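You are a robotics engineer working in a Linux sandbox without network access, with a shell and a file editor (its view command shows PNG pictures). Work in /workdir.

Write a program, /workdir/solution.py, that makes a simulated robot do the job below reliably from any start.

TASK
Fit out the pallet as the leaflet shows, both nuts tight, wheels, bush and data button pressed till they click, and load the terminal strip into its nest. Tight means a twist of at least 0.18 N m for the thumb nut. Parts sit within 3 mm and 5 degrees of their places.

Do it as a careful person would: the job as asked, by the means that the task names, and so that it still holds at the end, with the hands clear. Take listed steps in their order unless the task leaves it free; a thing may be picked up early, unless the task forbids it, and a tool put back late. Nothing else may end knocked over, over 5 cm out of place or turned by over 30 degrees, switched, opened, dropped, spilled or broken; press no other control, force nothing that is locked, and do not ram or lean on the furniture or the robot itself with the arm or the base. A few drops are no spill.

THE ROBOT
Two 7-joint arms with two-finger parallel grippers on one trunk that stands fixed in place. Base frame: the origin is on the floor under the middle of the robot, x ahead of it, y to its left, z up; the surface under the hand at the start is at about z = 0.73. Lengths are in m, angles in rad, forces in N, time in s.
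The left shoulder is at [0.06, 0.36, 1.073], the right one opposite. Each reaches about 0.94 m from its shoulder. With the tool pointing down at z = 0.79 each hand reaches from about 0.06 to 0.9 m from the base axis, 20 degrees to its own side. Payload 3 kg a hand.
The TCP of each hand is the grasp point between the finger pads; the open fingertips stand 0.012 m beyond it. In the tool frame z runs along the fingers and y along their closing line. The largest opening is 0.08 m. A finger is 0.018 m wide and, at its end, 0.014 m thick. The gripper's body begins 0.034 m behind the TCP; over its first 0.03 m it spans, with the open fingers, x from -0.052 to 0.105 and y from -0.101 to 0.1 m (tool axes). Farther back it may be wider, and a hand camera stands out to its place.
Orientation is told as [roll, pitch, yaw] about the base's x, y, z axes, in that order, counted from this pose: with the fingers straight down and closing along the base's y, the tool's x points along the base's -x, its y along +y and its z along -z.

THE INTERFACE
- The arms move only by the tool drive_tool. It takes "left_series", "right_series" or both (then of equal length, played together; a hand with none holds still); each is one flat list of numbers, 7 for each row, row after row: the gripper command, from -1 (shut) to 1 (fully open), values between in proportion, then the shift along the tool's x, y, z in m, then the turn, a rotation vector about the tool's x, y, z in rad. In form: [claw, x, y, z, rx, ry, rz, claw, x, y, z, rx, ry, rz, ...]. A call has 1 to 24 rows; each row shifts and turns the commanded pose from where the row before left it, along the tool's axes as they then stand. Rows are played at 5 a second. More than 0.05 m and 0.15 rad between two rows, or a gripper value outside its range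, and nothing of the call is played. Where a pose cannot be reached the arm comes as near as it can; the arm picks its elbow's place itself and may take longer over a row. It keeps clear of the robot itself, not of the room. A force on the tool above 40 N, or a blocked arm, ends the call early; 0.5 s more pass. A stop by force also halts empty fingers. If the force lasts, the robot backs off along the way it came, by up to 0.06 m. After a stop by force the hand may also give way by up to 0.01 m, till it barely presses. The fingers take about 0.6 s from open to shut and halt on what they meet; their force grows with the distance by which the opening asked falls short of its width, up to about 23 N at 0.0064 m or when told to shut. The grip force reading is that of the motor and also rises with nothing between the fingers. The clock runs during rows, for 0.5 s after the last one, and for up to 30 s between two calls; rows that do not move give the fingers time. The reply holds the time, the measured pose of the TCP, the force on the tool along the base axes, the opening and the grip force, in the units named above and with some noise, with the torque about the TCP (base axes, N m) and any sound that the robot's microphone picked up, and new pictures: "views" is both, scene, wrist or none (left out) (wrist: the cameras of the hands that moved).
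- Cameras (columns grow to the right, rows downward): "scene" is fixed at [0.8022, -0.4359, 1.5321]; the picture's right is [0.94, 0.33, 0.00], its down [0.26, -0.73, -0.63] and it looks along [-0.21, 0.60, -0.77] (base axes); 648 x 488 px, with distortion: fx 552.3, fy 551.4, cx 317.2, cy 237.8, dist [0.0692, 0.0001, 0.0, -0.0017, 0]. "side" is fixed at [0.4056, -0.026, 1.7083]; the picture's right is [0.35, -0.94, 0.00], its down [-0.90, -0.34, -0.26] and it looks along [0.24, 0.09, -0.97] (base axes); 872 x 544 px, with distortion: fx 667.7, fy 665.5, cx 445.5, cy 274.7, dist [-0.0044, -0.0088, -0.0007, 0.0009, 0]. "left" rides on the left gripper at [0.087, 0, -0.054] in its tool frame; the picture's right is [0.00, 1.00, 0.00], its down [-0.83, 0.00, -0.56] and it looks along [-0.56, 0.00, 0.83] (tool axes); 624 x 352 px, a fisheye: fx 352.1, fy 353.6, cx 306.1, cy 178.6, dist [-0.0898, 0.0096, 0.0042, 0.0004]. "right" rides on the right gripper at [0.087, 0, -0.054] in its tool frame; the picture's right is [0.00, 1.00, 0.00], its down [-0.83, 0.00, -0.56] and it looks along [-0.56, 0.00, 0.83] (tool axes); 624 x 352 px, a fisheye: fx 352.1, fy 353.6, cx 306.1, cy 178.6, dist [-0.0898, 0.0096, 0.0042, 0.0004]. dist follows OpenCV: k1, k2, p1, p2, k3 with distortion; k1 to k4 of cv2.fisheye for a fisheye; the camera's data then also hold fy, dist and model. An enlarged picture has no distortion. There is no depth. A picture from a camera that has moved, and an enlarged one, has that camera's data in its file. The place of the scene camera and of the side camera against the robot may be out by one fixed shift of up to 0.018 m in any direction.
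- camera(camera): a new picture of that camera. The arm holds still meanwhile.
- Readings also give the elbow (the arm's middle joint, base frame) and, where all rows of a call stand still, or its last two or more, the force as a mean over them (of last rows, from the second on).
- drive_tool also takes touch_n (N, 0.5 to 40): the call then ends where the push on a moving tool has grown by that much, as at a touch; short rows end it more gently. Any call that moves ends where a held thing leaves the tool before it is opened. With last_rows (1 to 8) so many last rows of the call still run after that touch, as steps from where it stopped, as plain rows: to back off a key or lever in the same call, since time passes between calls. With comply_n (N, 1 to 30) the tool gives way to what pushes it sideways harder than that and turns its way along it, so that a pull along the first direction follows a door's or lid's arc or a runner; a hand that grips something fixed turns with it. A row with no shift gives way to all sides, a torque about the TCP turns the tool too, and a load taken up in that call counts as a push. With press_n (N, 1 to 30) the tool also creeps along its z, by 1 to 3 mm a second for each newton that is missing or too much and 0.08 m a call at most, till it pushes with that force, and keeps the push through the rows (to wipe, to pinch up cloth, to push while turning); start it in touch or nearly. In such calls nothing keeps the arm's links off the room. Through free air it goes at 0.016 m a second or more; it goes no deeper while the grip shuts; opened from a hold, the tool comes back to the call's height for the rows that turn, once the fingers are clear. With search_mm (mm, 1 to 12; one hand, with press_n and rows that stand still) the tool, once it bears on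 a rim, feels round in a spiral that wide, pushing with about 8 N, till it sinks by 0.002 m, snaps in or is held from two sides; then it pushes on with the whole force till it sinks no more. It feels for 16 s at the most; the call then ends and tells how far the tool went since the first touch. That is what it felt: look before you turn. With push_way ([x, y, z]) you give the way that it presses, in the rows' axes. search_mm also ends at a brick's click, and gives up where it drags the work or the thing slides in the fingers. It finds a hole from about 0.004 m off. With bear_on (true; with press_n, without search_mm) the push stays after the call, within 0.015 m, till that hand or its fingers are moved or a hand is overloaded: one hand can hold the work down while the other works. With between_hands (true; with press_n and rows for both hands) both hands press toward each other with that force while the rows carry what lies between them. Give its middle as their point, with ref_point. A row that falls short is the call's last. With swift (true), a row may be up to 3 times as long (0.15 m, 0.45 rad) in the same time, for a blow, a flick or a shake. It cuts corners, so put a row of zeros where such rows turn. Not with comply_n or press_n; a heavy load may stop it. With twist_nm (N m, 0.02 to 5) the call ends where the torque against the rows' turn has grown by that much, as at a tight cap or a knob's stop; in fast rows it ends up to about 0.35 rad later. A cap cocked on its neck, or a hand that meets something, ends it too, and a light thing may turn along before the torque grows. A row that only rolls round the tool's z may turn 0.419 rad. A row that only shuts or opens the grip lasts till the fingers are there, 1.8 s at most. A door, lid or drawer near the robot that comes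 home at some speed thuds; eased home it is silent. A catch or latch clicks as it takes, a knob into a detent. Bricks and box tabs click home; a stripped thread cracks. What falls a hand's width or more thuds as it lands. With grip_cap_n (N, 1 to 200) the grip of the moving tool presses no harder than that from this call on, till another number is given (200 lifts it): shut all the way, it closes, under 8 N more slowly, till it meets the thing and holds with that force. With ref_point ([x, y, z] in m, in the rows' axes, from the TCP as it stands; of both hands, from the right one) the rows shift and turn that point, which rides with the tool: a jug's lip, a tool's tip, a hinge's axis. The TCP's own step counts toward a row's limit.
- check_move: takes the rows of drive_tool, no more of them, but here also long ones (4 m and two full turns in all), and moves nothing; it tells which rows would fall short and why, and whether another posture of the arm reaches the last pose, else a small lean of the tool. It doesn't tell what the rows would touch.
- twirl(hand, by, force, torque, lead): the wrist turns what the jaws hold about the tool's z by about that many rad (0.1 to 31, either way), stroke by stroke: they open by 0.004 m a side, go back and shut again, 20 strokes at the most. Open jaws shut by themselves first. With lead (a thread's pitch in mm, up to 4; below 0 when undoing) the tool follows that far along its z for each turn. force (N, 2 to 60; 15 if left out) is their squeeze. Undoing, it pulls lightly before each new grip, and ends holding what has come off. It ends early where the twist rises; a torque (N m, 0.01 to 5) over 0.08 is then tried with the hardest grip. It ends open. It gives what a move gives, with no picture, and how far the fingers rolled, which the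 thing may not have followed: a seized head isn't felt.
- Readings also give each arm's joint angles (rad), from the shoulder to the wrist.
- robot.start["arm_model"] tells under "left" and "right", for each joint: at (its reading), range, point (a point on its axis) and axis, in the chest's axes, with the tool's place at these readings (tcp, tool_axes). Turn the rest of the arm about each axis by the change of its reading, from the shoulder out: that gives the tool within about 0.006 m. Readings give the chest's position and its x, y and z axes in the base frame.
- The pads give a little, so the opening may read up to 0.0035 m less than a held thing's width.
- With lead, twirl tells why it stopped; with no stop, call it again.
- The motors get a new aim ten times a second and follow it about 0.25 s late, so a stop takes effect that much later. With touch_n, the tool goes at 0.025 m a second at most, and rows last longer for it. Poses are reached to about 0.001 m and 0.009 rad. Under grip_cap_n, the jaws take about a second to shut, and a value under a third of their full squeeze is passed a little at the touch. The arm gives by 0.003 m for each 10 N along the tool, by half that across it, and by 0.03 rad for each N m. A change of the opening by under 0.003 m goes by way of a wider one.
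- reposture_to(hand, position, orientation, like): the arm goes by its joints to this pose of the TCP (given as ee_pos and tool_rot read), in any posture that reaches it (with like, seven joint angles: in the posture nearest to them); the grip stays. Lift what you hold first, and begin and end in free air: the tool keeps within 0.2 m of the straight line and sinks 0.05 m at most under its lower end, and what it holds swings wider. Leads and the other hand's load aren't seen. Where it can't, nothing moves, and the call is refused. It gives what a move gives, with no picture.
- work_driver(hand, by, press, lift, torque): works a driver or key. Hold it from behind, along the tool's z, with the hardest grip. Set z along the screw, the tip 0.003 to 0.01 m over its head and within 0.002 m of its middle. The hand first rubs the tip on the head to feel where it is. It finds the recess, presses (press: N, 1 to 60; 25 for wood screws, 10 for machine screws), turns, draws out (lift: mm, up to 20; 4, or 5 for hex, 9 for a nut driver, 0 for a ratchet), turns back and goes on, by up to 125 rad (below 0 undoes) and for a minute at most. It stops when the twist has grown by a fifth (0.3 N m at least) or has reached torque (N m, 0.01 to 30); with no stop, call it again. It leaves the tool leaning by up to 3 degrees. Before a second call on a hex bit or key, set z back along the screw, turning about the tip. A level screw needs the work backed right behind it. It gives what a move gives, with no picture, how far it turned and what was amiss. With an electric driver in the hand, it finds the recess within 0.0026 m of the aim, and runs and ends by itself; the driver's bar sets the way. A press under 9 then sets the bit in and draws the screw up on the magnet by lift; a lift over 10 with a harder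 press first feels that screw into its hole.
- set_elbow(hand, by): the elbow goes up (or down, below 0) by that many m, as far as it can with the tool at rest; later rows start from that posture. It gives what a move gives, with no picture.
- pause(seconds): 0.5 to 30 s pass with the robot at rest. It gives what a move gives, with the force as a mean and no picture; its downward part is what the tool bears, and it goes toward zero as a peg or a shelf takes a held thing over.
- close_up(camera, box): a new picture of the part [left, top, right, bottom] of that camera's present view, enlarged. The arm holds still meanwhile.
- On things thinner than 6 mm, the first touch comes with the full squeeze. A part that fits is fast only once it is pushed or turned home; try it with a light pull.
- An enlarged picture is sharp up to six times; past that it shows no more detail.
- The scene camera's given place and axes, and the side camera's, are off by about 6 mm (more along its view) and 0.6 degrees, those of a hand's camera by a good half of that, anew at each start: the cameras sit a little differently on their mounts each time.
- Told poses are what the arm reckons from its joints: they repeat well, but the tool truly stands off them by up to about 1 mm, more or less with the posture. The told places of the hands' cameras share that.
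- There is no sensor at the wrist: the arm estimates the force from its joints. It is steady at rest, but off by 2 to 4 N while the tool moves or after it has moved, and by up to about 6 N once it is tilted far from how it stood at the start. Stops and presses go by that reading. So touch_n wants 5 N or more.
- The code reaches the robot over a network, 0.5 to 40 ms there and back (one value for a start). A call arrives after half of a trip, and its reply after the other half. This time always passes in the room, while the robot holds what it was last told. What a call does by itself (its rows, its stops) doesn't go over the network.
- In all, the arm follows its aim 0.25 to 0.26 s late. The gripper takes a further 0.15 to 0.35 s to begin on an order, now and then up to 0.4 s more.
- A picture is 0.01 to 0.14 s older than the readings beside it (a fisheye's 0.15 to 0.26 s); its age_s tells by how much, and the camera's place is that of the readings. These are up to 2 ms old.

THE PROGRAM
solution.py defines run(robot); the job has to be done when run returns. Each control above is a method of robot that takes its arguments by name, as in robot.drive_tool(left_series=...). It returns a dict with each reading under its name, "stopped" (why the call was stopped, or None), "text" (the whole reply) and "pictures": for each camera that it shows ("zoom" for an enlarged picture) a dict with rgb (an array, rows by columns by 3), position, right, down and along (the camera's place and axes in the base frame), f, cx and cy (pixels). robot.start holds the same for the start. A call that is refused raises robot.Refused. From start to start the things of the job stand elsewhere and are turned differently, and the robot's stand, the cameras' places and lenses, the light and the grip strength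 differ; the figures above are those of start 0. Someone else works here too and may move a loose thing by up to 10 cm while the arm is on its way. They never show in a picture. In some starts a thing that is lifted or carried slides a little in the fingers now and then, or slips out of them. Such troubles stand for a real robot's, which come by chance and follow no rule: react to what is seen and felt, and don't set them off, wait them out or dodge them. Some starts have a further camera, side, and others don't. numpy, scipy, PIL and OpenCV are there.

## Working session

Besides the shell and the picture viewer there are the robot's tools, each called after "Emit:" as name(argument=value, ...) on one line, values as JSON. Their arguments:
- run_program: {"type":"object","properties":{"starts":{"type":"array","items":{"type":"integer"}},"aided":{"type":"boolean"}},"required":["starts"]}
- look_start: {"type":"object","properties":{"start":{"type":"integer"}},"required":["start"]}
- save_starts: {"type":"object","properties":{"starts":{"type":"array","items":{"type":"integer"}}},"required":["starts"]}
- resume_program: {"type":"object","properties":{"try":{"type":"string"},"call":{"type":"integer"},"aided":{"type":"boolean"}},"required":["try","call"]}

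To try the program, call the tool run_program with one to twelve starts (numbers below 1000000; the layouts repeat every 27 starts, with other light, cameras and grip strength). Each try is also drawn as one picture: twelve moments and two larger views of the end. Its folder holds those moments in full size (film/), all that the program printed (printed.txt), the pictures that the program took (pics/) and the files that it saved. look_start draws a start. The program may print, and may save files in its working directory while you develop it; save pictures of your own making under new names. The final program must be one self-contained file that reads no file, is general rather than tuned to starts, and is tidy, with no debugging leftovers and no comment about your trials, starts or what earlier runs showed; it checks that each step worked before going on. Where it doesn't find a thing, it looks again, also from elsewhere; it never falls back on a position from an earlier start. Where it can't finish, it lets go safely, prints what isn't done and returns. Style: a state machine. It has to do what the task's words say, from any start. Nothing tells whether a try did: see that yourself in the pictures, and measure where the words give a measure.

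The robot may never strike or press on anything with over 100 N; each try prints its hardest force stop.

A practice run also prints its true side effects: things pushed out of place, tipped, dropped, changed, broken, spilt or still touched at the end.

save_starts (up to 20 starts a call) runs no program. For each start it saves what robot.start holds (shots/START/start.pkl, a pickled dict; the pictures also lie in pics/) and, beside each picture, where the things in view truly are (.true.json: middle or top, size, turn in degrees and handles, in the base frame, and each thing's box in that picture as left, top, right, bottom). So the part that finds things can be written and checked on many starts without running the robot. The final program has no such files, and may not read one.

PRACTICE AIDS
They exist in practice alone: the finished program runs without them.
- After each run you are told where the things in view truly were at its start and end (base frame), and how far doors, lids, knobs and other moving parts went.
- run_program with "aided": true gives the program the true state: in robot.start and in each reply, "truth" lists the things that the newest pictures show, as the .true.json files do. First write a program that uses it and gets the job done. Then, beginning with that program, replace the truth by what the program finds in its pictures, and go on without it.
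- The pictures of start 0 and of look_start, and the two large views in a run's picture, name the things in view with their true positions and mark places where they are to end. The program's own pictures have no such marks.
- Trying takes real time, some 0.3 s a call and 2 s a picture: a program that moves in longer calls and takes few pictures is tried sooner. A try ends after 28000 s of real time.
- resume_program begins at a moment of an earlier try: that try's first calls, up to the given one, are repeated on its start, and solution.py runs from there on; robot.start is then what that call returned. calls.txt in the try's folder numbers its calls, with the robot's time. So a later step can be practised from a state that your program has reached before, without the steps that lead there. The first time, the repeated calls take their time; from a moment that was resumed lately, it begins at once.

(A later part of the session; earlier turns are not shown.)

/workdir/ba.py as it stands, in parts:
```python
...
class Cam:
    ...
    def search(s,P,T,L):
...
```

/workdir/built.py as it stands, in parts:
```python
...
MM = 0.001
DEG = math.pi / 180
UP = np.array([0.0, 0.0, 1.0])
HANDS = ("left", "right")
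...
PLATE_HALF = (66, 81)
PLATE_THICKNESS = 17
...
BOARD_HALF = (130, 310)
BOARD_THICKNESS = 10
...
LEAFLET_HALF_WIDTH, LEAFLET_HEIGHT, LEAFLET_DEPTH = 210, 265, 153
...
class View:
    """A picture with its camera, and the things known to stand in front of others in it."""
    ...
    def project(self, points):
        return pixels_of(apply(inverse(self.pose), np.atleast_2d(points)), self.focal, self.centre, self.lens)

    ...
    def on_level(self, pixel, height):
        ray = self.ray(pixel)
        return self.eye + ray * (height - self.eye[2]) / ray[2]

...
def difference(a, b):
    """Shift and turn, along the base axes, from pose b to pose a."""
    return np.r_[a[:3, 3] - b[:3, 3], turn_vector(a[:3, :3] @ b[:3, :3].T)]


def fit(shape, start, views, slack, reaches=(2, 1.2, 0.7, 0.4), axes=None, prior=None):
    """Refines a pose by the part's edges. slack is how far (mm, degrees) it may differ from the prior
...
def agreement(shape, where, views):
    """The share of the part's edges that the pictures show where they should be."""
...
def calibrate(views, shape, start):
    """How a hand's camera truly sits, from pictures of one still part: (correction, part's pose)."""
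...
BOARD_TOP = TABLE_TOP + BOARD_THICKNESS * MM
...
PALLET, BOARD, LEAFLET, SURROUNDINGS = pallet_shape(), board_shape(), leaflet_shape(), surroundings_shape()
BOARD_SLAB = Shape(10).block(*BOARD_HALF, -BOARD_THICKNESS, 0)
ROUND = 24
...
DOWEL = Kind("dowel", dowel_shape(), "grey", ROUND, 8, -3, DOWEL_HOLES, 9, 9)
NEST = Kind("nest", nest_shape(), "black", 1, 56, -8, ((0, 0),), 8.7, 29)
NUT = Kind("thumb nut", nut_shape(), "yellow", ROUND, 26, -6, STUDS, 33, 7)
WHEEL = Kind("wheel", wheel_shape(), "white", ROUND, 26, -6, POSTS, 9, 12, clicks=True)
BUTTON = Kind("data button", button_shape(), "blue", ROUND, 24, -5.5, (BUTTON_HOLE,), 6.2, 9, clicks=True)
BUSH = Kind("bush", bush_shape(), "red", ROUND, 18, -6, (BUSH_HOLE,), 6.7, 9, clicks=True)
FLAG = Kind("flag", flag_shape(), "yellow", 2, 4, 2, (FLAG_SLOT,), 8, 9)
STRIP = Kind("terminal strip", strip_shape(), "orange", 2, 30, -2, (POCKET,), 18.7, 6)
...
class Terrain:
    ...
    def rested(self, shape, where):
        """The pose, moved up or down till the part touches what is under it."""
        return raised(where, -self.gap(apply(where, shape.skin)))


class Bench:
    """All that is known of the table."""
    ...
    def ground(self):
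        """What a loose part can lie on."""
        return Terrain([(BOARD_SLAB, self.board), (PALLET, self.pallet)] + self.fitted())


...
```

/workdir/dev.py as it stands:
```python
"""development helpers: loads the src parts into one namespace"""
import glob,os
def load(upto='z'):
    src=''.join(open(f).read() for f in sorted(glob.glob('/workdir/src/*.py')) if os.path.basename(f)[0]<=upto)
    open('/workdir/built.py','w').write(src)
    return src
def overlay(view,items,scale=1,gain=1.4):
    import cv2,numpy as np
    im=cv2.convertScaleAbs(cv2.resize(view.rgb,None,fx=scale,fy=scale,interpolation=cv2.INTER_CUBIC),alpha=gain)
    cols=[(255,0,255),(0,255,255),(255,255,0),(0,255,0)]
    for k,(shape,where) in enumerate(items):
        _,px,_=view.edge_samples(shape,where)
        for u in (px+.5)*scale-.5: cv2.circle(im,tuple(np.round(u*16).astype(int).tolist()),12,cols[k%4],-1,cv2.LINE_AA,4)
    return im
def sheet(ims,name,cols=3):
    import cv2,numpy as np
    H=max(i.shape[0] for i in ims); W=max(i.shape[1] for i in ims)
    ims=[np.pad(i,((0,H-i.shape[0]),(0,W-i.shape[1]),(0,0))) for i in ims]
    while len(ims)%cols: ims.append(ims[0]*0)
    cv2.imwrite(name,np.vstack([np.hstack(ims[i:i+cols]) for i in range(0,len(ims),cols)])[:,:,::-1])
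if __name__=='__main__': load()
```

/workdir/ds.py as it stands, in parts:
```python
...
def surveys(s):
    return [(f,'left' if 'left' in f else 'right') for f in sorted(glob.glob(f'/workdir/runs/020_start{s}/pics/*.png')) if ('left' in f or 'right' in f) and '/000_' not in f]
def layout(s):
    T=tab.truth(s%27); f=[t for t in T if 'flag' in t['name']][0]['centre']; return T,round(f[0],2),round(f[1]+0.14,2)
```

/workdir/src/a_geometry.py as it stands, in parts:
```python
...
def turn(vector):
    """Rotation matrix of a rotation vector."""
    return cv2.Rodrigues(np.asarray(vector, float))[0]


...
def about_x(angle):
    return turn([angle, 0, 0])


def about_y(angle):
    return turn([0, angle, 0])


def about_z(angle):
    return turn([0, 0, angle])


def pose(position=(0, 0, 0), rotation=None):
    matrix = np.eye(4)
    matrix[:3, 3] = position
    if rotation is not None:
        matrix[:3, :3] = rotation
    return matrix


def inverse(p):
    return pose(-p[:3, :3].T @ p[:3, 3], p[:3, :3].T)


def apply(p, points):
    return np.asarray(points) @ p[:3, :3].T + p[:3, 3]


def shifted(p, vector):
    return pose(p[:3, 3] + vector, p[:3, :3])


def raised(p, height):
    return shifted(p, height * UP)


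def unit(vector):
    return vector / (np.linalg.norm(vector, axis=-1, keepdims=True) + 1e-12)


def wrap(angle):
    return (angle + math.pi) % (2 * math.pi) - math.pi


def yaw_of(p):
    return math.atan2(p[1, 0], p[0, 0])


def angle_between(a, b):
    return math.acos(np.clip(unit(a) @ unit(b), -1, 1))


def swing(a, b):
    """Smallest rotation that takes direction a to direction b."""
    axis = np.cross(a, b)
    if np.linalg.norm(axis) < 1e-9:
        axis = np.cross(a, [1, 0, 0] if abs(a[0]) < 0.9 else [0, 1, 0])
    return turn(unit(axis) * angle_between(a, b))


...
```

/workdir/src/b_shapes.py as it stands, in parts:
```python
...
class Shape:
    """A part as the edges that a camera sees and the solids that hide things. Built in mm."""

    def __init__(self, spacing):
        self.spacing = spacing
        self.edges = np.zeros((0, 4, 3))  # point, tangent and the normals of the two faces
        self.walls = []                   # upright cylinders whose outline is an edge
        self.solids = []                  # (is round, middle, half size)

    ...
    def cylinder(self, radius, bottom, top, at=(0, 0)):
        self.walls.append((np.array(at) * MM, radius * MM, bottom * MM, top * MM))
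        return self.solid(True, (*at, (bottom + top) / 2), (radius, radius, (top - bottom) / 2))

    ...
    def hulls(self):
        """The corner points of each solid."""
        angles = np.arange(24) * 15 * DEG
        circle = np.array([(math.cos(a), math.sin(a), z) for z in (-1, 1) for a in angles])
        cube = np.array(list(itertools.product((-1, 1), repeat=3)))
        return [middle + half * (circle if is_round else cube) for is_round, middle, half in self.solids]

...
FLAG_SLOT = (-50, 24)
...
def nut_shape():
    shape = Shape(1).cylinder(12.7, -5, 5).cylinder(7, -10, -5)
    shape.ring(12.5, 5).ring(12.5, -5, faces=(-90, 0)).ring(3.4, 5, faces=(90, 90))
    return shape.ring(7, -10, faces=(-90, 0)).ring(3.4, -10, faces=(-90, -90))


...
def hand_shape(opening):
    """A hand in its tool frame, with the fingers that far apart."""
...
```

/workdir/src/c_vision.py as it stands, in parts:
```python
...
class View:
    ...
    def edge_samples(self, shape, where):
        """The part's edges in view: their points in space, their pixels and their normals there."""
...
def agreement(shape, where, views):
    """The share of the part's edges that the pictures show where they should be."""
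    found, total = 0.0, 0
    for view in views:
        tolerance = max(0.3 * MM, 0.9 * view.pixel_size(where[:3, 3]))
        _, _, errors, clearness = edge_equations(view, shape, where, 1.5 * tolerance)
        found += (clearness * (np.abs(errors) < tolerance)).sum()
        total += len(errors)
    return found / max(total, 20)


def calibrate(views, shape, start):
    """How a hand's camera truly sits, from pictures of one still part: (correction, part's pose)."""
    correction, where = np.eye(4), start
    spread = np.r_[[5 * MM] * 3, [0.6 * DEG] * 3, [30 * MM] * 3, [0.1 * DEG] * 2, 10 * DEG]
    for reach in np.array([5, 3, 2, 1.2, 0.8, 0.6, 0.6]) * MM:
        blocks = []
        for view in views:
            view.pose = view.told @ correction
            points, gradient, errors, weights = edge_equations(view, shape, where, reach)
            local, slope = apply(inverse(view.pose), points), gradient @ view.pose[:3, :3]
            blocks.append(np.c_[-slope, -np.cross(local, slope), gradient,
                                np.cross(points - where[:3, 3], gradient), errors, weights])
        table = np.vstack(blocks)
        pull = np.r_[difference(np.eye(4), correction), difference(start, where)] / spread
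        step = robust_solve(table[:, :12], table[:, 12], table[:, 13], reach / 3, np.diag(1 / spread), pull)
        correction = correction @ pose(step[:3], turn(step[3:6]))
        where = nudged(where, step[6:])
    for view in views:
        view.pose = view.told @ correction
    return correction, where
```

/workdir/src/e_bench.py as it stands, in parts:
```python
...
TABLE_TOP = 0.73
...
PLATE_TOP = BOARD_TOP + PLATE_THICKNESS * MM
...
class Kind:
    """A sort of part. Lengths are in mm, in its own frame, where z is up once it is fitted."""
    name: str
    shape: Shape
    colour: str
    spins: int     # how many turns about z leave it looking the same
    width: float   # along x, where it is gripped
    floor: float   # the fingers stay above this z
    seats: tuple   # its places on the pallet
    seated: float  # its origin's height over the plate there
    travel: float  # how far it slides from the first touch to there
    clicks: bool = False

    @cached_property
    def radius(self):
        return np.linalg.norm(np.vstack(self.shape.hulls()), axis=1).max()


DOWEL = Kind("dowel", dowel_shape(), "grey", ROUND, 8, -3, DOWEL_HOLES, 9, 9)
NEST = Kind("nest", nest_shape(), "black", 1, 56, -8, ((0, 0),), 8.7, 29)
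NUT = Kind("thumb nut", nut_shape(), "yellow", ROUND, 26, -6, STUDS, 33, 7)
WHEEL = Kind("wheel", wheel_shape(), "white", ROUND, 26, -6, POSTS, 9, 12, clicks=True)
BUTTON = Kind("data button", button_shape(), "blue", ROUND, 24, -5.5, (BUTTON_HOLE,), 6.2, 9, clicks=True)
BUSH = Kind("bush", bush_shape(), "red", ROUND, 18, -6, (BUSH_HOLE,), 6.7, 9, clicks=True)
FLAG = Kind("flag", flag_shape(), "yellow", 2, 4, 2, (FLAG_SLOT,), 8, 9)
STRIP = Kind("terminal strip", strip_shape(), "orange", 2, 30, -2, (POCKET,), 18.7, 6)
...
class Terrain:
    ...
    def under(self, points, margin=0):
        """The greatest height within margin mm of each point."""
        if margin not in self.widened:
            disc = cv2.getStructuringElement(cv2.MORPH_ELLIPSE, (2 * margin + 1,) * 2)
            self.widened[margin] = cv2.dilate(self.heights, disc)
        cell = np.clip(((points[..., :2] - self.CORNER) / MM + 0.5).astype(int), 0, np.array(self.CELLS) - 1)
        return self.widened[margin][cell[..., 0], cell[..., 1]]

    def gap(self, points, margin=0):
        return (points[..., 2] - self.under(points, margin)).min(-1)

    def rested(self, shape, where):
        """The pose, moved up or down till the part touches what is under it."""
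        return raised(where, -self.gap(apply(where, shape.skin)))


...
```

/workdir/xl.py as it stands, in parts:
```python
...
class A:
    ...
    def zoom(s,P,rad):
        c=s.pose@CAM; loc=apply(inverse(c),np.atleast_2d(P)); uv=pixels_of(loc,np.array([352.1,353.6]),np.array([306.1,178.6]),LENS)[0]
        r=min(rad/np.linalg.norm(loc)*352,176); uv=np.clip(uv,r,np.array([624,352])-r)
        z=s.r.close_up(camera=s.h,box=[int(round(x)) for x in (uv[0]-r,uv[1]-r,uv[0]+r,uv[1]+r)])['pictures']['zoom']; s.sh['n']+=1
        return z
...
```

View /workdir/v/m.png

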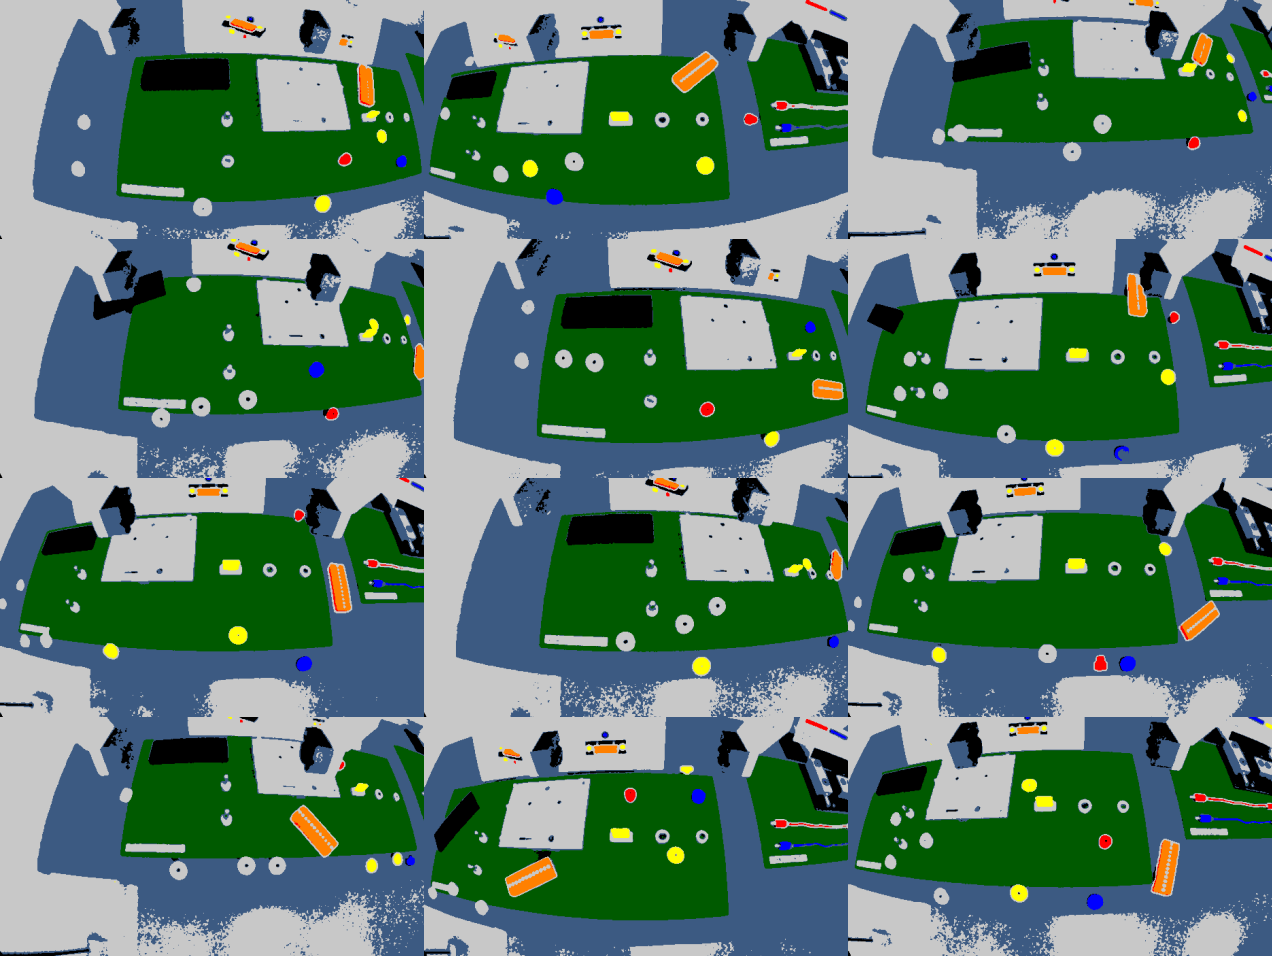

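```bash
cd /workdir; cat > src/f_finding.py <<'E'


# ---------------------------------------------------------------- finding things

# Log brightness, log red/green and log blue/green, each less that of the kit's green board.
PALETTE = {"board": (0, 0, 0), "table": (0.25, 0.15, 0.13), "grey": (0.45, 0.26, 0.05),
           "black": (-0.6, 0.18, 0.25), "yellow": (0.1, 0.44, -0.55), "orange": (0.1, 0.8, -0.3),
           "red": (0, 0.9, 0.12), "blue": (0.1, -0.03, 0.36)}
BOARD_TONE = np.float32([4.45, -0.25, -0.03])
RECOGNISED = 0.55


def colours_of(tone):
    """For each name of the palette, where that is the nearest colour."""
    apart = [(((tone - np.float32(entry)) * np.float32([0.22, 1, 1])) ** 2).sum(-1) for entry in PALETTE.values()]
    nearest = np.argmin(apart, 0)
    return {name: nearest == index for index, name in enumerate(PALETTE)}


class Plan:
    """A picture redrawn on a level as seen from straight above, and sorted into colours."""

    def __init__(self, view, middle, half, cell, board_tone=None):
        self.view, self.cell = view, cell
        self.corner = middle - np.array([*half, 0])
        counts = (2 * np.array(half) / cell).astype(int)
        self.points = self.point(np.stack(np.indices(counts), -1))
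        pixels = view.project(self.points.reshape(-1, 3)).reshape(*counts, 2).astype(np.float32)
        self.open = ((pixels > 1) & (pixels < view.size - 2)).all(-1)
        for shape, where in view.screens:
            self.cover(shape, where, 10 * MM)
        red, green, blue = cv2.split(cv2.remap(view.log, pixels, None, cv2.INTER_LINEAR))
        tone = np.stack([(red + green + blue) / 3, red - green, blue - green], -1)
        if board_tone is None:
            on_board = colours_of(tone - BOARD_TONE)["board"] & self.open
            board_tone = np.median(tone[on_board], 0) if on_board.sum() > 2000 else BOARD_TONE
        self.board_tone = board_tone
        self.colours = colours_of(tone - board_tone)
        light = np.clip((tone[..., 0] - board_tone[0]) * self.open * 100 + 100, 0, 255).astype(np.uint8)
        around = cv2.medianBlur(light, 2 * round(30 * MM / cell) + 1)
        self.colours["white"] = self.colours["grey"] & (light > around.astype(int) + 12)

    def point(self, cells):
        return self.corner + np.concatenate([cells, np.zeros_like(cells[..., :1])], -1) * self.cell

    def disc(self, radius):
        return cv2.getStructuringElement(cv2.MORPH_ELLIPSE, (2 * round(radius / self.cell) + 1,) * 2)

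    def outline(self, shape, where, margin=0.0):
        """Where a thing appears on the plan."""
        mask, eye = np.zeros(self.points.shape[:2], np.uint8), self.view.eye
        for hull in shape.hulls():
            rays = unit(apply(where, hull) - eye)
            points = eye + rays * (self.corner[2] - eye[2]) / np.minimum(rays[:, 2:], -0.05)
            cells = ((points - self.corner)[:, 1::-1] / self.cell).round().astype(np.int32)
            cv2.fillConvexPoly(mask, cv2.convexHull(cells), 1)
        return cv2.dilate(mask, self.disc(margin)) > 0

    def cover(self, shape, where, margin=3 * MM):
        """Leaves a known thing out of all further search."""
        self.open &= ~self.outline(shape, where, margin)

    def rectangle(self, mask, at=None):
        """The level pose, long side along y, and the size of the largest patch or the one at a cell."""
        count, labels, stats, _ = cv2.connectedComponentsWithStats(mask.astype(np.uint8))
        if count < 2:
            return None, np.zeros(2)
        label = labels[at] if at is not None and labels[at] else 1 + stats[1:, cv2.CC_STAT_AREA].argmax()
        middle, size, angle = cv2.minAreaRect(np.argwhere(labels == label).astype(np.float32))
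        yaw = wrap(2 * (angle + 90 * (size[0] > size[1])) * DEG) / 2
        return pose(self.point(np.array(middle)), about_z(yaw)), np.sort(size) * self.cell

    def best_spot(self, kind, allowed=True):
        """The level pose where the plan looks most like that kind of part, or None."""
        mask = (self.colours[kind.colour] & self.open & allowed).astype(np.uint8)
        if kind.spins != ROUND:
            mask = cv2.morphologyEx(mask, cv2.MORPH_CLOSE, self.disc(4 * MM))
        spread = max(kind.width, 14) * MM / 3.2 / self.cell
        share = cv2.GaussianBlur(mask.astype(np.float32), (0, 0), spread)
        cell = np.unravel_index(share.argmax(), share.shape)
        if share[cell] < 0.3:
            return None
        if kind.spins == ROUND:
            return pose(self.points[cell])
        return self.rectangle(cv2.morphologyEx(mask, cv2.MORPH_OPEN, self.disc(kind.width * MM / 5)), cell)[0]


def find_board(view):
    plan = Plan(view, np.array([0.75, 0.05, BOARD_TOP]), (0.3, 0.6), 2 * MM)
    green = cv2.morphologyEx((plan.colours["board"] & plan.open).astype(np.uint8), cv2.MORPH_OPEN, plan.disc(3 * MM))
    where, size = plan.rectangle(green)
    if np.abs(size - 2 * MM * np.array(BOARD_HALF)).max() > 25 * MM:
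        return None
    return fit(BOARD, where, [view], (15, 15, 0.1, 0.05, 0.05, 2), (12, 8, 5, 3))[0]


def find_pallet(view, board):
    plan = Plan(view, raised(board, PLATE_THICKNESS * MM)[:3, 3], (0.2, 0.33), 2 * MM)
    grey = plan.colours["grey"] & plan.open & plan.outline(BOARD_SLAB, board)
    grey = cv2.morphologyEx(grey.astype(np.uint8), cv2.MORPH_CLOSE, plan.disc(2 * MM))
    where, size = plan.rectangle(cv2.morphologyEx(grey, cv2.MORPH_OPEN, plan.disc(20 * MM)))
    if np.abs(size - 2 * MM * np.array(PLATE_HALF)).max() > 20 * MM:
        return None
    return fit(PALLET, where, [view], (10, 10, 0.1, 0.05, 0.05, 4), (10, 6, 4, 2.5))[0]


def find_leaflet(views, board):
    """The leaflet behind the board: first along the board's edge by its white, then by its outline."""
    behind = board @ pose((BOARD_HALF[0] * MM + 8 * MM, 0, -BOARD_THICKNESS * MM))
    votes = 0
    for view in views:
        plan = Plan(view, apply(behind, [0.03, 0, 0.035]), (0.008, 0.4), 2 * MM, Plan(
            view, board[:3, 3], (0.12, 0.3), 3 * MM).board_tone)
        votes = votes + ((1.0 * ~(plan.colours["table"] | plan.colours["board"]) - 0.5) * plan.open).sum(0)
    best = np.convolve(votes, np.ones(LEAFLET_HALF_WIDTH + 1), "same").argmax()
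    start = shifted(behind, [0, plan.points[0, best, 1] - behind[1, 3], 0])
    return fit(LEAFLET, start, views, (8, 10, 0.1, 0.05, 0.05, 1.5), (12, 8, 5, 3))[0]


def postures(kind, heading):
    """The ways that a part may lie, the likeliest first. heading is its long side's turn."""
    if kind.spins == ROUND:
        rings = ((0, 1), (20, 8), (38, 10), (56, 12), (90, 18), (180, 1))
        return [about_z(2 * math.pi * index / count) @ about_x(tilt * DEG)
                for tilt, count in rings for index in range(count)]
    if kind is FLAG:
        return [about_z(heading + yaw * DEG) @ about_y(tilt * DEG)
                for tilt, yaws in ((0, (0, 90)), (90, range(0, 180, 15))) for yaw in yaws]
    tilts = (np.eye(3), about_x(8 * DEG), about_x(-8 * DEG), about_y(15 * DEG), about_y(-15 * DEG),
             about_y(90 * DEG), about_y(180 * DEG))
    return [about_z(heading + yaw) @ tilt for tilt in tilts for yaw in (0, math.pi)]


def level_grip(kind, where):
    """The same pose of a round part, spun so that its x is level."""
    if kind.spins != ROUND:
        return where
    axis = where[:3, 2]
    bearing = math.atan2(axis[0], -axis[1]) if abs(axis[2]) < 0.9999 else 0.0
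    return pose(where[:3, 3], about_z(bearing) @ about_x(angle_between(axis, UP)))


def settle(kind, where, views, ground):
    """Refines the pose of a loose part, which lies level if it nearly does. Returns it and its agreement."""
    where, _ = fit(kind.shape, where, views, (3, 3, 1.5, 10, 10, 10), (1.5, 1, 0.6))
    flat = max((pose(where[:3, 3], swing(axis, UP * np.sign(axis[2])) @ where[:3, :3]) for axis in where[:3, :3].T),
               key=lambda option: np.trace(option[:3, :3].T @ where[:3, :3]))
    options = [fit(kind.shape, where, views, (3, 3, 1, 10, 10, 10), (1, 0.6, 0.4), prior=ground.rested(kind.shape, where))]
    if np.linalg.norm(difference(flat, where)[3:]) < 10 * DEG:
        flat, score = fit(kind.shape, ground.rested(kind.shape, flat), views, (3, 3, 0.3, 0.1, 0.1, 10), (1.5, 1, 0.6, 0.4))
        options.append((flat, score + 0.04))
    where, score = max(options, key=lambda option: option[1])
    return level_grip(kind, where), score


def identify(kind, spot, views, ground):
    """How a part lies that the last view shows at the spot: its pose and agreement."""
    eye, middle = views[-1].eye, np.vstack(kind.shape.hulls()).mean(0) * 0.6
    guesses = []
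    for rotation in postures(kind, yaw_of(spot)):
        where = pose(spot[:3, 3] - rotation @ middle, rotation)
        for _ in range(3):
            height = apply(ground.rested(kind.shape, where), middle)[2]
            on_sight = eye + (spot[:3, 3] - eye) * (height - eye[2]) / (spot[2, 3] - eye[2])
            where = pose(on_sight - rotation @ middle, rotation)
        reaches = np.array([2.5, 1.6, 1, 0.6]) * (1.5 if kind.width >= 30 else 1)
        guesses.append(fit(kind.shape, where, views[-1:], (4, 4, 1, 8, 8, 8), reaches))
    guesses.sort(key=lambda guess: -guess[1])
    return max((settle(kind, where, views, ground) for where, _ in guesses[:4]), key=lambda guess: guess[1])
E
cat > t10.py <<'E'
import dev,ds,sys,time; exec(dev.load('f'))
np.set_printoptions(precision=1,suppress=True,linewidth=200)
CAM=pose((0.0867,0,-0.0536),np.column_stack([[0,1,0],np.cross([-0.5625,0,0.8268],[0,1,0]),[-0.5625,0,0.8268]]))
import glob
def mk(f,corr=None):
    v=View(ds.pic(f),corr); v.screens=[(hand_shape(0.08),v.told@inverse(CAM))]; return v
KN={'nest':NEST,'wheel':WHEEL,'nut':NUT,'bush':BUSH,'button':BUTTON,'strip':STRIP,'flag':FLAG,'dowel':DOWEL}
ims=[]
for s in [int(a) for a in sys.argv[1:]] or ds.RUNS:
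    T,c,y0=ds.layout(s); b=Bench(); b.board=pose((c,y0,.74)); b.pallet=pose((c+.04,y0,.757)); G=b.ground()
    sv=ds.surveys(s); Z=[(f,ds.pic(f)) for f in sorted(glob.glob(f'runs/020_start{s}/pics/*zoom.png'))]
    num=lambda f:int(f.split('/')[-1][:3]); split=min([num(f) for f,h in sv if h=='right']+[999]); corr={}
    for h in HANDS:
        P=[mk(f) for f,p in Z if p['position'][2]<1.05 and (num(f)>split)==(h=='right')]
        if len(P)>=2: corr[h],w=calibrate(P,PALLET,b.pallet); print(s,h,len(P),'pallet',(w[:3,3]-b.pallet[:3,3])*1e3,'corr',corr[h][:3,3]*1e3)
    V=[mk(f,corr.get(h)) for f,h in sv]
    L=find_leaflet(V,b.board); print('  leaflet',(L[:3,3]-b.board[:3,3])*1e3,round(yaw_of(L)/DEG,1),'pallet',[None if (p:=find_pallet(v,b.board)) is None else (p[:3,3]-b.pallet[:3,3])[:2]*1e3 for v in V])
    for (f,h),v in zip(sv,V):
        tone=Plan(v,b.board[:3,3],(.2,.45),2*MM).board_tone
        for zf,p in Z:
            if np.linalg.norm(np.array(p['position'])-v.told[:3,3])>.003: continue
            z=mk(zf,corr.get(h)); cand=[t for t in T if any(k in t['name'] for k in KN)]
            t=min(cand,key=lambda t:np.linalg.norm(z.project(np.array(t['centre']))[0]-312)); kind=[KN[k] for k in KN if k in t['name']][0]
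            if kind in(DOWEL,FLAG): continue
            t0=time.time(); P=np.array(t['centre']); pl=Plan(z,z.on_level(z.project(P)[0],.746),[kind.radius+.012]*2,.5*MM if kind.width<30 else MM,tone)
            spot=pl.best_spot(kind)
            if spot is None: print('   none',zf,t['name']); continue
            w,sc=identify(kind,spot,[z],G); H=np.vstack(kind.shape.hulls()); mid=apply(w,(H.max(0)+H.min(0))/2); e=(mid-P)*1e3; tl=angle_between(w[:3,2],UP)/DEG
            bad=np.abs(e).max()>2.5 or abs(tl-t['tilt'])>5 or sc<.6
            if bad or t['tilt']: print('  ','BAD' if bad else '   ',zf[-12:-9],kind.name,e,f"tilt {tl:.0f}/{t['tilt']} sc {sc:.2f} {time.time()-t0:.1f}s")
            if bad: ims.append(cv2.resize(dev.overlay(z,[(kind.shape,w)])[112:512,112:512],(300,300)))
if ims: dev.sheet(ims,'v/m.png',4)
E
python t10.py
```

```text
108 left 4 pallet [-0.3  0.5  0. ] corr [ 2.8 -0.3 -4.2]
  leaflet [135.2  -0.7 -10. ] -0.5 pallet [array([-3.7,  1.2]), array([-3. ,  0.3])]
   BAD 004 wheel [-1.7 -0.3 -0.2] tilt 180/0 sc 0.90 0.5s
   BAD 012 nest [-0.7 -0.1 -0.9] tilt 180/0 sc 0.98 0.3s
       013 wheel [-0.7  1.1  0.4] tilt 32/33 sc 0.94 0.5s
110 left 4 pallet [-0.4  0.8 -0.2] corr [-3.  -0.7  0.4]
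  leaflet [134.8   0.  -10. ] -0.2 pallet [array([-1.5, -0.1]), array([-1.7, -0. ]), array([-5.3, -2.7]), array([-4.4, -1.4])]
   BAD 004 nest [-0.9  0.3 -0.6] tilt 180/0 sc 1.00 0.4s
   BAD 028 bush [-3.4 -0.4 -0. ] tilt 90/90 sc 0.66 0.5s
   BAD 033 terminal strip [-2.1  1.  -1.1] tilt 179/0 sc 0.87 0.3s
   BAD 034 wheel [-3.  -0.6 -0. ] tilt 0/0 sc 0.97 0.5s
  leaflet [143.3  20.5 -10. ] 0.7 pallet [array([-3.9,  2.1]), None]
   BAD 004 nest [-4.4  9.6 -2.3] tilt 180/0 sc 0.59 0.3s
   BAD 005 wheel [-3.9  0.5 -0.1] tilt 180/0 sc 0.92 0.5s
   BAD 007 wheel [-3.8  0.2 -0.4] tilt 33/31 sc 0.93 0.5s
   BAD 012 wheel [-4.2  0.4 -0. ] tilt 0/0 sc 1.00 0.6s
   BAD 013 wheel [-4.5 -0.5 -0. ] tilt 0/0 sc 1.02 0.6s
116 left 4 pallet [-0.2 -0.7  2.7] corr [2.5 4.6 0.9]
  leaflet [144.   -7.9 -10. ] -0.0 pallet [array([ 0.5, -2.5]), array([ 0.2, -1.5])]
   BAD 004 nest [ 0.8 -0.9  1.5] tilt 174/6 sc 0.97 0.3s
   BAD 012 wheel [-0.2 -0.6  2.5] tilt 30/30 sc 0.96 0.4s
119 left 4 pallet [-0.2  0.8 -0.6] corr [-0.7 -0.5  7.6]
  leaflet [143.7  -4.8 -10. ] 0.5 pallet [array([-2.4,  3. ]), array([-2.3,  1.2])]
   BAD 011 nest [-0.9  0.9 -1. ] tilt 180/0 sc 1.02 0.3s
121 left 4 pallet [-0.5 -0.5 -0.6] corr [-4.3  0.8  1.5]
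121 right 4 pallet [ 1.  -1.9  1.1] corr [-2.8  1.8 -5.6]
  leaflet [137.6  -1.3 -10. ] 0.3 pallet [array([-1.3, -0. ]), array([-2.1, -0.4]), array([-1.7, -3. ]), array([-0.4, -2.6])]
   BAD 004 nest [-0.7 -0.5 -1.7] tilt 173/7 sc 0.94 0.3s
   BAD 027 terminal strip [ 0.  -1.4 -0.2] tilt 180/0 sc 0.96 0.3s
   BAD 033 wheel [ 0.1 -2.6  1.8] tilt 0/0 sc 0.92 0.5s
   BAD 034 thumb nut [ 0.5 -2.5  5.5] tilt 22/20 sc 0.63 0.5s
124 left 4 pallet [ 0.  -0.3  0.5] corr [-3.8 -1.1  3. ]
  leaflet [138.4  -2.1 -10. ] 0.1 pallet [array([-0.9, -1.9]), array([-1. , -1.2]), array([-1.8, -3.2]), array([-3.2, -4.1])]
       013 wheel [-0.2 -1.   0.5] tilt 36/37 sc 0.97 0.5s
       014 thumb nut [ 0.2 -0.7 -0.2] tilt 56/55 sc 0.79 0.6s
   BAD 029 terminal strip [-3.2 -3.   1.9] tilt 1/0 sc 0.92 0.5s
   BAD 030 bush [-1.2 -3.6 -0.2] tilt 0/0 sc 0.93 0.6s
   BAD 031 data button [-3.2 -1.9  0.1] tilt 0/0 sc 0.88 0.8s
   BAD 035 thumb nut [-3.9 -2.9  0.5] tilt 0/0 sc 0.70 0.6s
128 left 4 pallet [-1.  -0.8 -0.4] corr [ 0.8 -0.6 12.3]
  leaflet [137.1  -1.8 -10. ] -0.2 pallet [array([-2.6, -0.2]), array([-3.1, -1.2])]
   BAD 013 thumb nut [-1.5  0.5  0.1] tilt 6/0 sc 0.71 0.6s
130 left 4 pallet [ 1.2 -0.1  1. ] corr [3.2 0.1 6.4]
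  leaflet [142.4  56.8 -10. ] 0.9 pallet [array([-0.3, -1.8]), array([-0.1, -0.8]), array([-1.5, -3. ]), array([-1.4, -0.8])]
       033 wheel [ 0.5  0.9 -0.8] tilt 31/32 sc 0.99 0.6s
       034 bush [-0.   1.9 -0. ] tilt 92/90 sc 0.80 0.6s
  leaflet [135.6  -8.9 -10. ] -0.1 pallet [array([-5.9, -0.8]), None]
   BAD 005 wheel [-3.6 -1.6  1.3] tilt 41/39 sc 0.95 0.6s
   BAD 010 nest [-2.5 -1.6 -1.2] tilt 180/0 sc 1.03 0.4s
   BAD 011 wheel [-2.8 -0.7 -0. ] tilt 0/0 sc 1.02 0.7s
   BAD 012 wheel [-2.9 -0.5 -0. ] tilt 0/0 sc 1.02 0.6s
132 left 4 pallet [-0.4  0.2  0.5] corr [0.7 3.2 4.6]
  leaflet [140.7  -4.8 -10. ] -1.0 pallet [array([-2.5, -0.4]), array([-1.1, -0.8]), array([-3.2, -8.6]), array([-3.5, -3.2])]
       006 wheel [-0.2  1.3  0.8] tilt 35/36 sc 0.94 0.5s
       014 wheel [-0.2  1.   0.4] tilt 32/33 sc 0.98 0.5s
   BAD 033 thumb nut [-3.1  1.9  0.8] tilt 6/0 sc 0.66 0.5s
   BAD 034 thumb nut [-15.2   5.3  10.2] tilt 53/54 sc 0.62 0.5s
   BAD 035 bush [-3.9 -0.4 -1.2] tilt 1/0 sc 0.93 0.5s
   BAD 036 data button [-0.3  0.2 -0.4] tilt 180/0 sc 0.78 0.7s
133 left 4 pallet [0.1 0.1 0.5] corr [ 1.2  2.9 -2. ]
  leaflet [139.6  -0.1 -10. ] 0.1 pallet [array([-0.6,  0.8]), array([-1.1,  0.7]), array([2.5, 2.2]), array([2. , 0.6])]
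   BAD 004 nest [ 0.   9.5 -0.2] tilt 180/0 sc 0.66 0.4s
   BAD 028 terminal strip [2.7 0.6 0.5] tilt 0/0 sc 1.04 0.4s
   BAD 032 thumb nut [-28.9 -26.8   5.4] tilt 58/0 sc 0.58 0.6s
   BAD 033 thumb nut [ 2.1 -0.5  6.1] tilt 22/19 sc 0.70 0.5s
```

```bash
cd /workdir; python - <<'E'
def sub(f,a,b,n=1):
    s=open(f).read(); assert a in s,(f,a); open(f,'w').write(s.replace(a,b) if n==0 else s.replace(a,b,n))
sub('src/b_shapes.py','''    def __init__(self, spacing):
        self.spacing = spacing
''','''    def __init__(self, spacing, roughness=0.3):
        self.spacing, self.roughness = spacing, roughness * MM
''')
sub('src/b_shapes.py','shape = Shape(1).cylinder(12.7, -5, 5)','shape = Shape(1, roughness=0.6).cylinder(12.7, -5, 5)')
sub('src/c_vision.py','tolerance = max(0.3 * MM, 0.9','tolerance = max(shape.roughness, 0.9')
sub('src/c_vision.py','[30 * MM] * 3, [0.1','[30 * MM] * 2, 0.4 * MM, [0.1')
sub('src/e_bench.py','''        """The greatest height within margin mm of each point."""
        if margin not in self.widened:
            disc = cv2.getStructuringElement(cv2.MORPH_ELLIPSE, (2 * margin + 1,) * 2)
            self.widened[margin] = cv2.dilate(self.heights, disc)
''','''        """The greatest height within margin mm of each point; with a margin below 0, the least."""
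        if margin not in self.widened:
            disc = cv2.getStructuringElement(cv2.MORPH_ELLIPSE, (2 * abs(margin) + 1,) * 2)
            self.widened[margin] = (cv2.dilate if margin > 0 else cv2.erode)(self.heights, disc)
''')
sub('src/e_bench.py','-self.gap(apply(where, shape.skin)))','-self.gap(apply(where, shape.skin), -2))')
s=open('src/f_finding.py').read()
s=s[:s.index('def level_grip')]+'''def righted(kind, where):
    """The same pose, told with the part's z up where both ends are alike and a round part's x level."""
    if kind.reversible and where[2, 2] < 0:
        where = where @ pose(rotation=about_x(math.pi))
    if kind.spins != ROUND:
        return where
    axis = where[:3, 2]
    bearing = math.atan2(axis[0], -axis[1]) if abs(axis[2]) < 0.9999 else 0.0
    return pose(where[:3, 3], about_z(bearing) @ about_x(angle_between(axis, UP)))


def levelled(where):
    """The nearest pose that has one of its axes upright."""
    axis = where[:3, np.abs(where[2, :3]).argmax()]
    return pose(where[:3, 3], swing(axis, UP * np.sign(axis[2])) @ where[:3, :3])


def settle(kind, where, view, ground):
    """Refines the pose of a loose part, which lies level if it nearly does. Returns it and its agreement."""
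    shape, reaches = kind.shape, (1.5, 1, 0.6, 0.4)
    where, score = fit(shape, where, [view], (3, 3, 1.5, 10, 10, 10), reaches, prior=ground.rested(shape, where))
    if np.linalg.norm(difference(levelled(where), where)[3:]) < 10 * DEG:
        level = ground.rested(shape, levelled(where))
        sight = where[:3, 3] - view.eye
        level = pose(view.eye + sight * (level[2, 3] - view.eye[2]) / sight[2], level[:3, :3])
        level, level_score = fit(shape, level, [view], (3, 3, 0.4, 0.1, 0.1, 10), reaches)
        if level_score > score - 0.05:
            where, score = level, level_score
    return righted(kind, where), score


def identify(kind, spot, view, ground):
    """How a part lies that the view shows at the spot: its pose and agreement."""
    def merit(guess):
        where, score = guess
        return (score - 0.3) * math.sqrt(len(view.edge_samples(kind.shape, where)[0])) * (1 + 0.08 * where[2, 2])

    middle, sight, guesses = np.vstack(kind.shape.hulls()).mean(0) * 0.6, spot[:3, 3] - view.eye, []
    reaches = np.array([2.5, 1.6, 1, 0.6]) * (1.5 if kind.width >= 30 else 1)
    for rotation in postures(kind, yaw_of(spot)):
        line = [pose(view.eye + sight * (height - view.eye[2]) / sight[2] - rotation @ middle, rotation)
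                for height in np.arange(TABLE_TOP, PLATE_TOP + 0.05, MM)]
        where = next((p for p in line if ground.gap(apply(p, kind.shape.skin), -2) > 0), line[-1])
        guesses.append(fit(kind.shape, where, [view], (4, 4, 1.5, 8, 8, 8), reaches))
    likeliest = sorted(guesses, key=merit, reverse=True)[:5]
    return max((settle(kind, where, view, ground) for where, _ in likeliest), key=merit)
'''
open('src/f_finding.py','w').write(s)
sub('src/e_bench.py','    clicks: bool = False\n','    clicks: bool = False\n    reversible: bool = False\n')
sub('src/e_bench.py','DOWEL_HOLES, 9, 9)','DOWEL_HOLES, 9, 9, reversible=True)')
sub('src/e_bench.py','POSTS, 9, 12, clicks=True)','POSTS, 9, 12, clicks=True, reversible=True)')
sub('src/e_bench.py','(FLAG_SLOT,), 8, 9)','(FLAG_SLOT,), 8, 9, reversible=True)')
sub('t10.py','identify(kind,spot,[z],G)','identify(kind,spot,z,G)')
sub('t10.py',"            if kind in(DOWEL,FLAG): continue","            if kind in(DOWEL,FLAG) : continue")
sub('t10.py',"bad=np.abs(e).max()>2.5 or","bad=np.abs(e).max()>(2.5 if h in corr else 5) or")
sub('t10.py',"    L=find_leaflet","    if 0: L=find_leaflet")
E
python t10.py | grep -v corr
```

```text
       013 wheel [-0.7  1.1  0.6] tilt 32/33 sc 0.94 0.5s
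       028 bush [-3.4 -0.4 -0. ] tilt 90/90 sc 0.62 0.6s
   BAD 004 nest [-5.4 10.1 -1. ] tilt 0/0 sc 0.52 0.4s
       007 wheel [-3.8  0.2 -0.6] tilt 33/31 sc 0.93 0.6s
       004 nest [-1.1 -2.3  0.3] tilt 6/6 sc 0.93 0.4s
   BAD 012 wheel [22.7  0.2 12. ] tilt 90/30 sc 0.32 0.6s
       004 nest [-0.6 -0.4 -1.6] tilt 7/7 sc 0.89 0.4s
   BAD 033 wheel [ 0.  -2.5  0.1] tilt 0/0 sc 0.92 0.6s
       034 thumb nut [ 0.3 -2.5  0.2] tilt 21/20 sc 1.00 0.6s
   BAD 012 nest [-3.9 -2.2 12.4] tilt 20/0 sc 0.47 0.3s
       013 wheel [-0.2 -1.   0.5] tilt 36/37 sc 0.97 0.5s
       014 thumb nut [ 0.2 -0.8 -1. ] tilt 56/55 sc 0.98 0.7s
   BAD 010 nest [-3.8 -0.1 10.1] tilt 19/0 sc 0.45 0.3s
   BAD 013 thumb nut [-1.4  0.4 -0.1] tilt 6/0 sc 0.93 0.6s
   BAD 013 thumb nut [2.5 1.3 0.8] tilt 15/0 sc 0.98 0.7s
       033 wheel [ 0.6  0.9 -1. ] tilt 31/32 sc 0.99 0.6s
       034 bush [ 0.   1.8 -0.5] tilt 92/90 sc 0.79 0.6s
       005 wheel [-3.4 -1.7  1.1] tilt 41/39 sc 0.95 0.6s
       006 wheel [-0.3  1.3  0.9] tilt 35/36 sc 0.95 0.6s
       014 wheel [-0.2  1.   0.4] tilt 32/33 sc 0.98 0.6s
   BAD 033 thumb nut [-3.2  1.7  0.9] tilt 6/0 sc 0.88 0.8s
   BAD 034 thumb nut [-14.4   5.    9.1] tilt 53/54 sc 0.73 0.7s
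   BAD 004 nest [-0.   9.6 -0.3] tilt 0/0 sc 0.59 0.4s
   BAD 032 thumb nut [-29.1 -26.8   5.8] tilt 58/0 sc 0.69 0.7s
       033 thumb nut [ 2.8  1.3 -0.2] tilt 20/19 sc 0.95 0.8s
```

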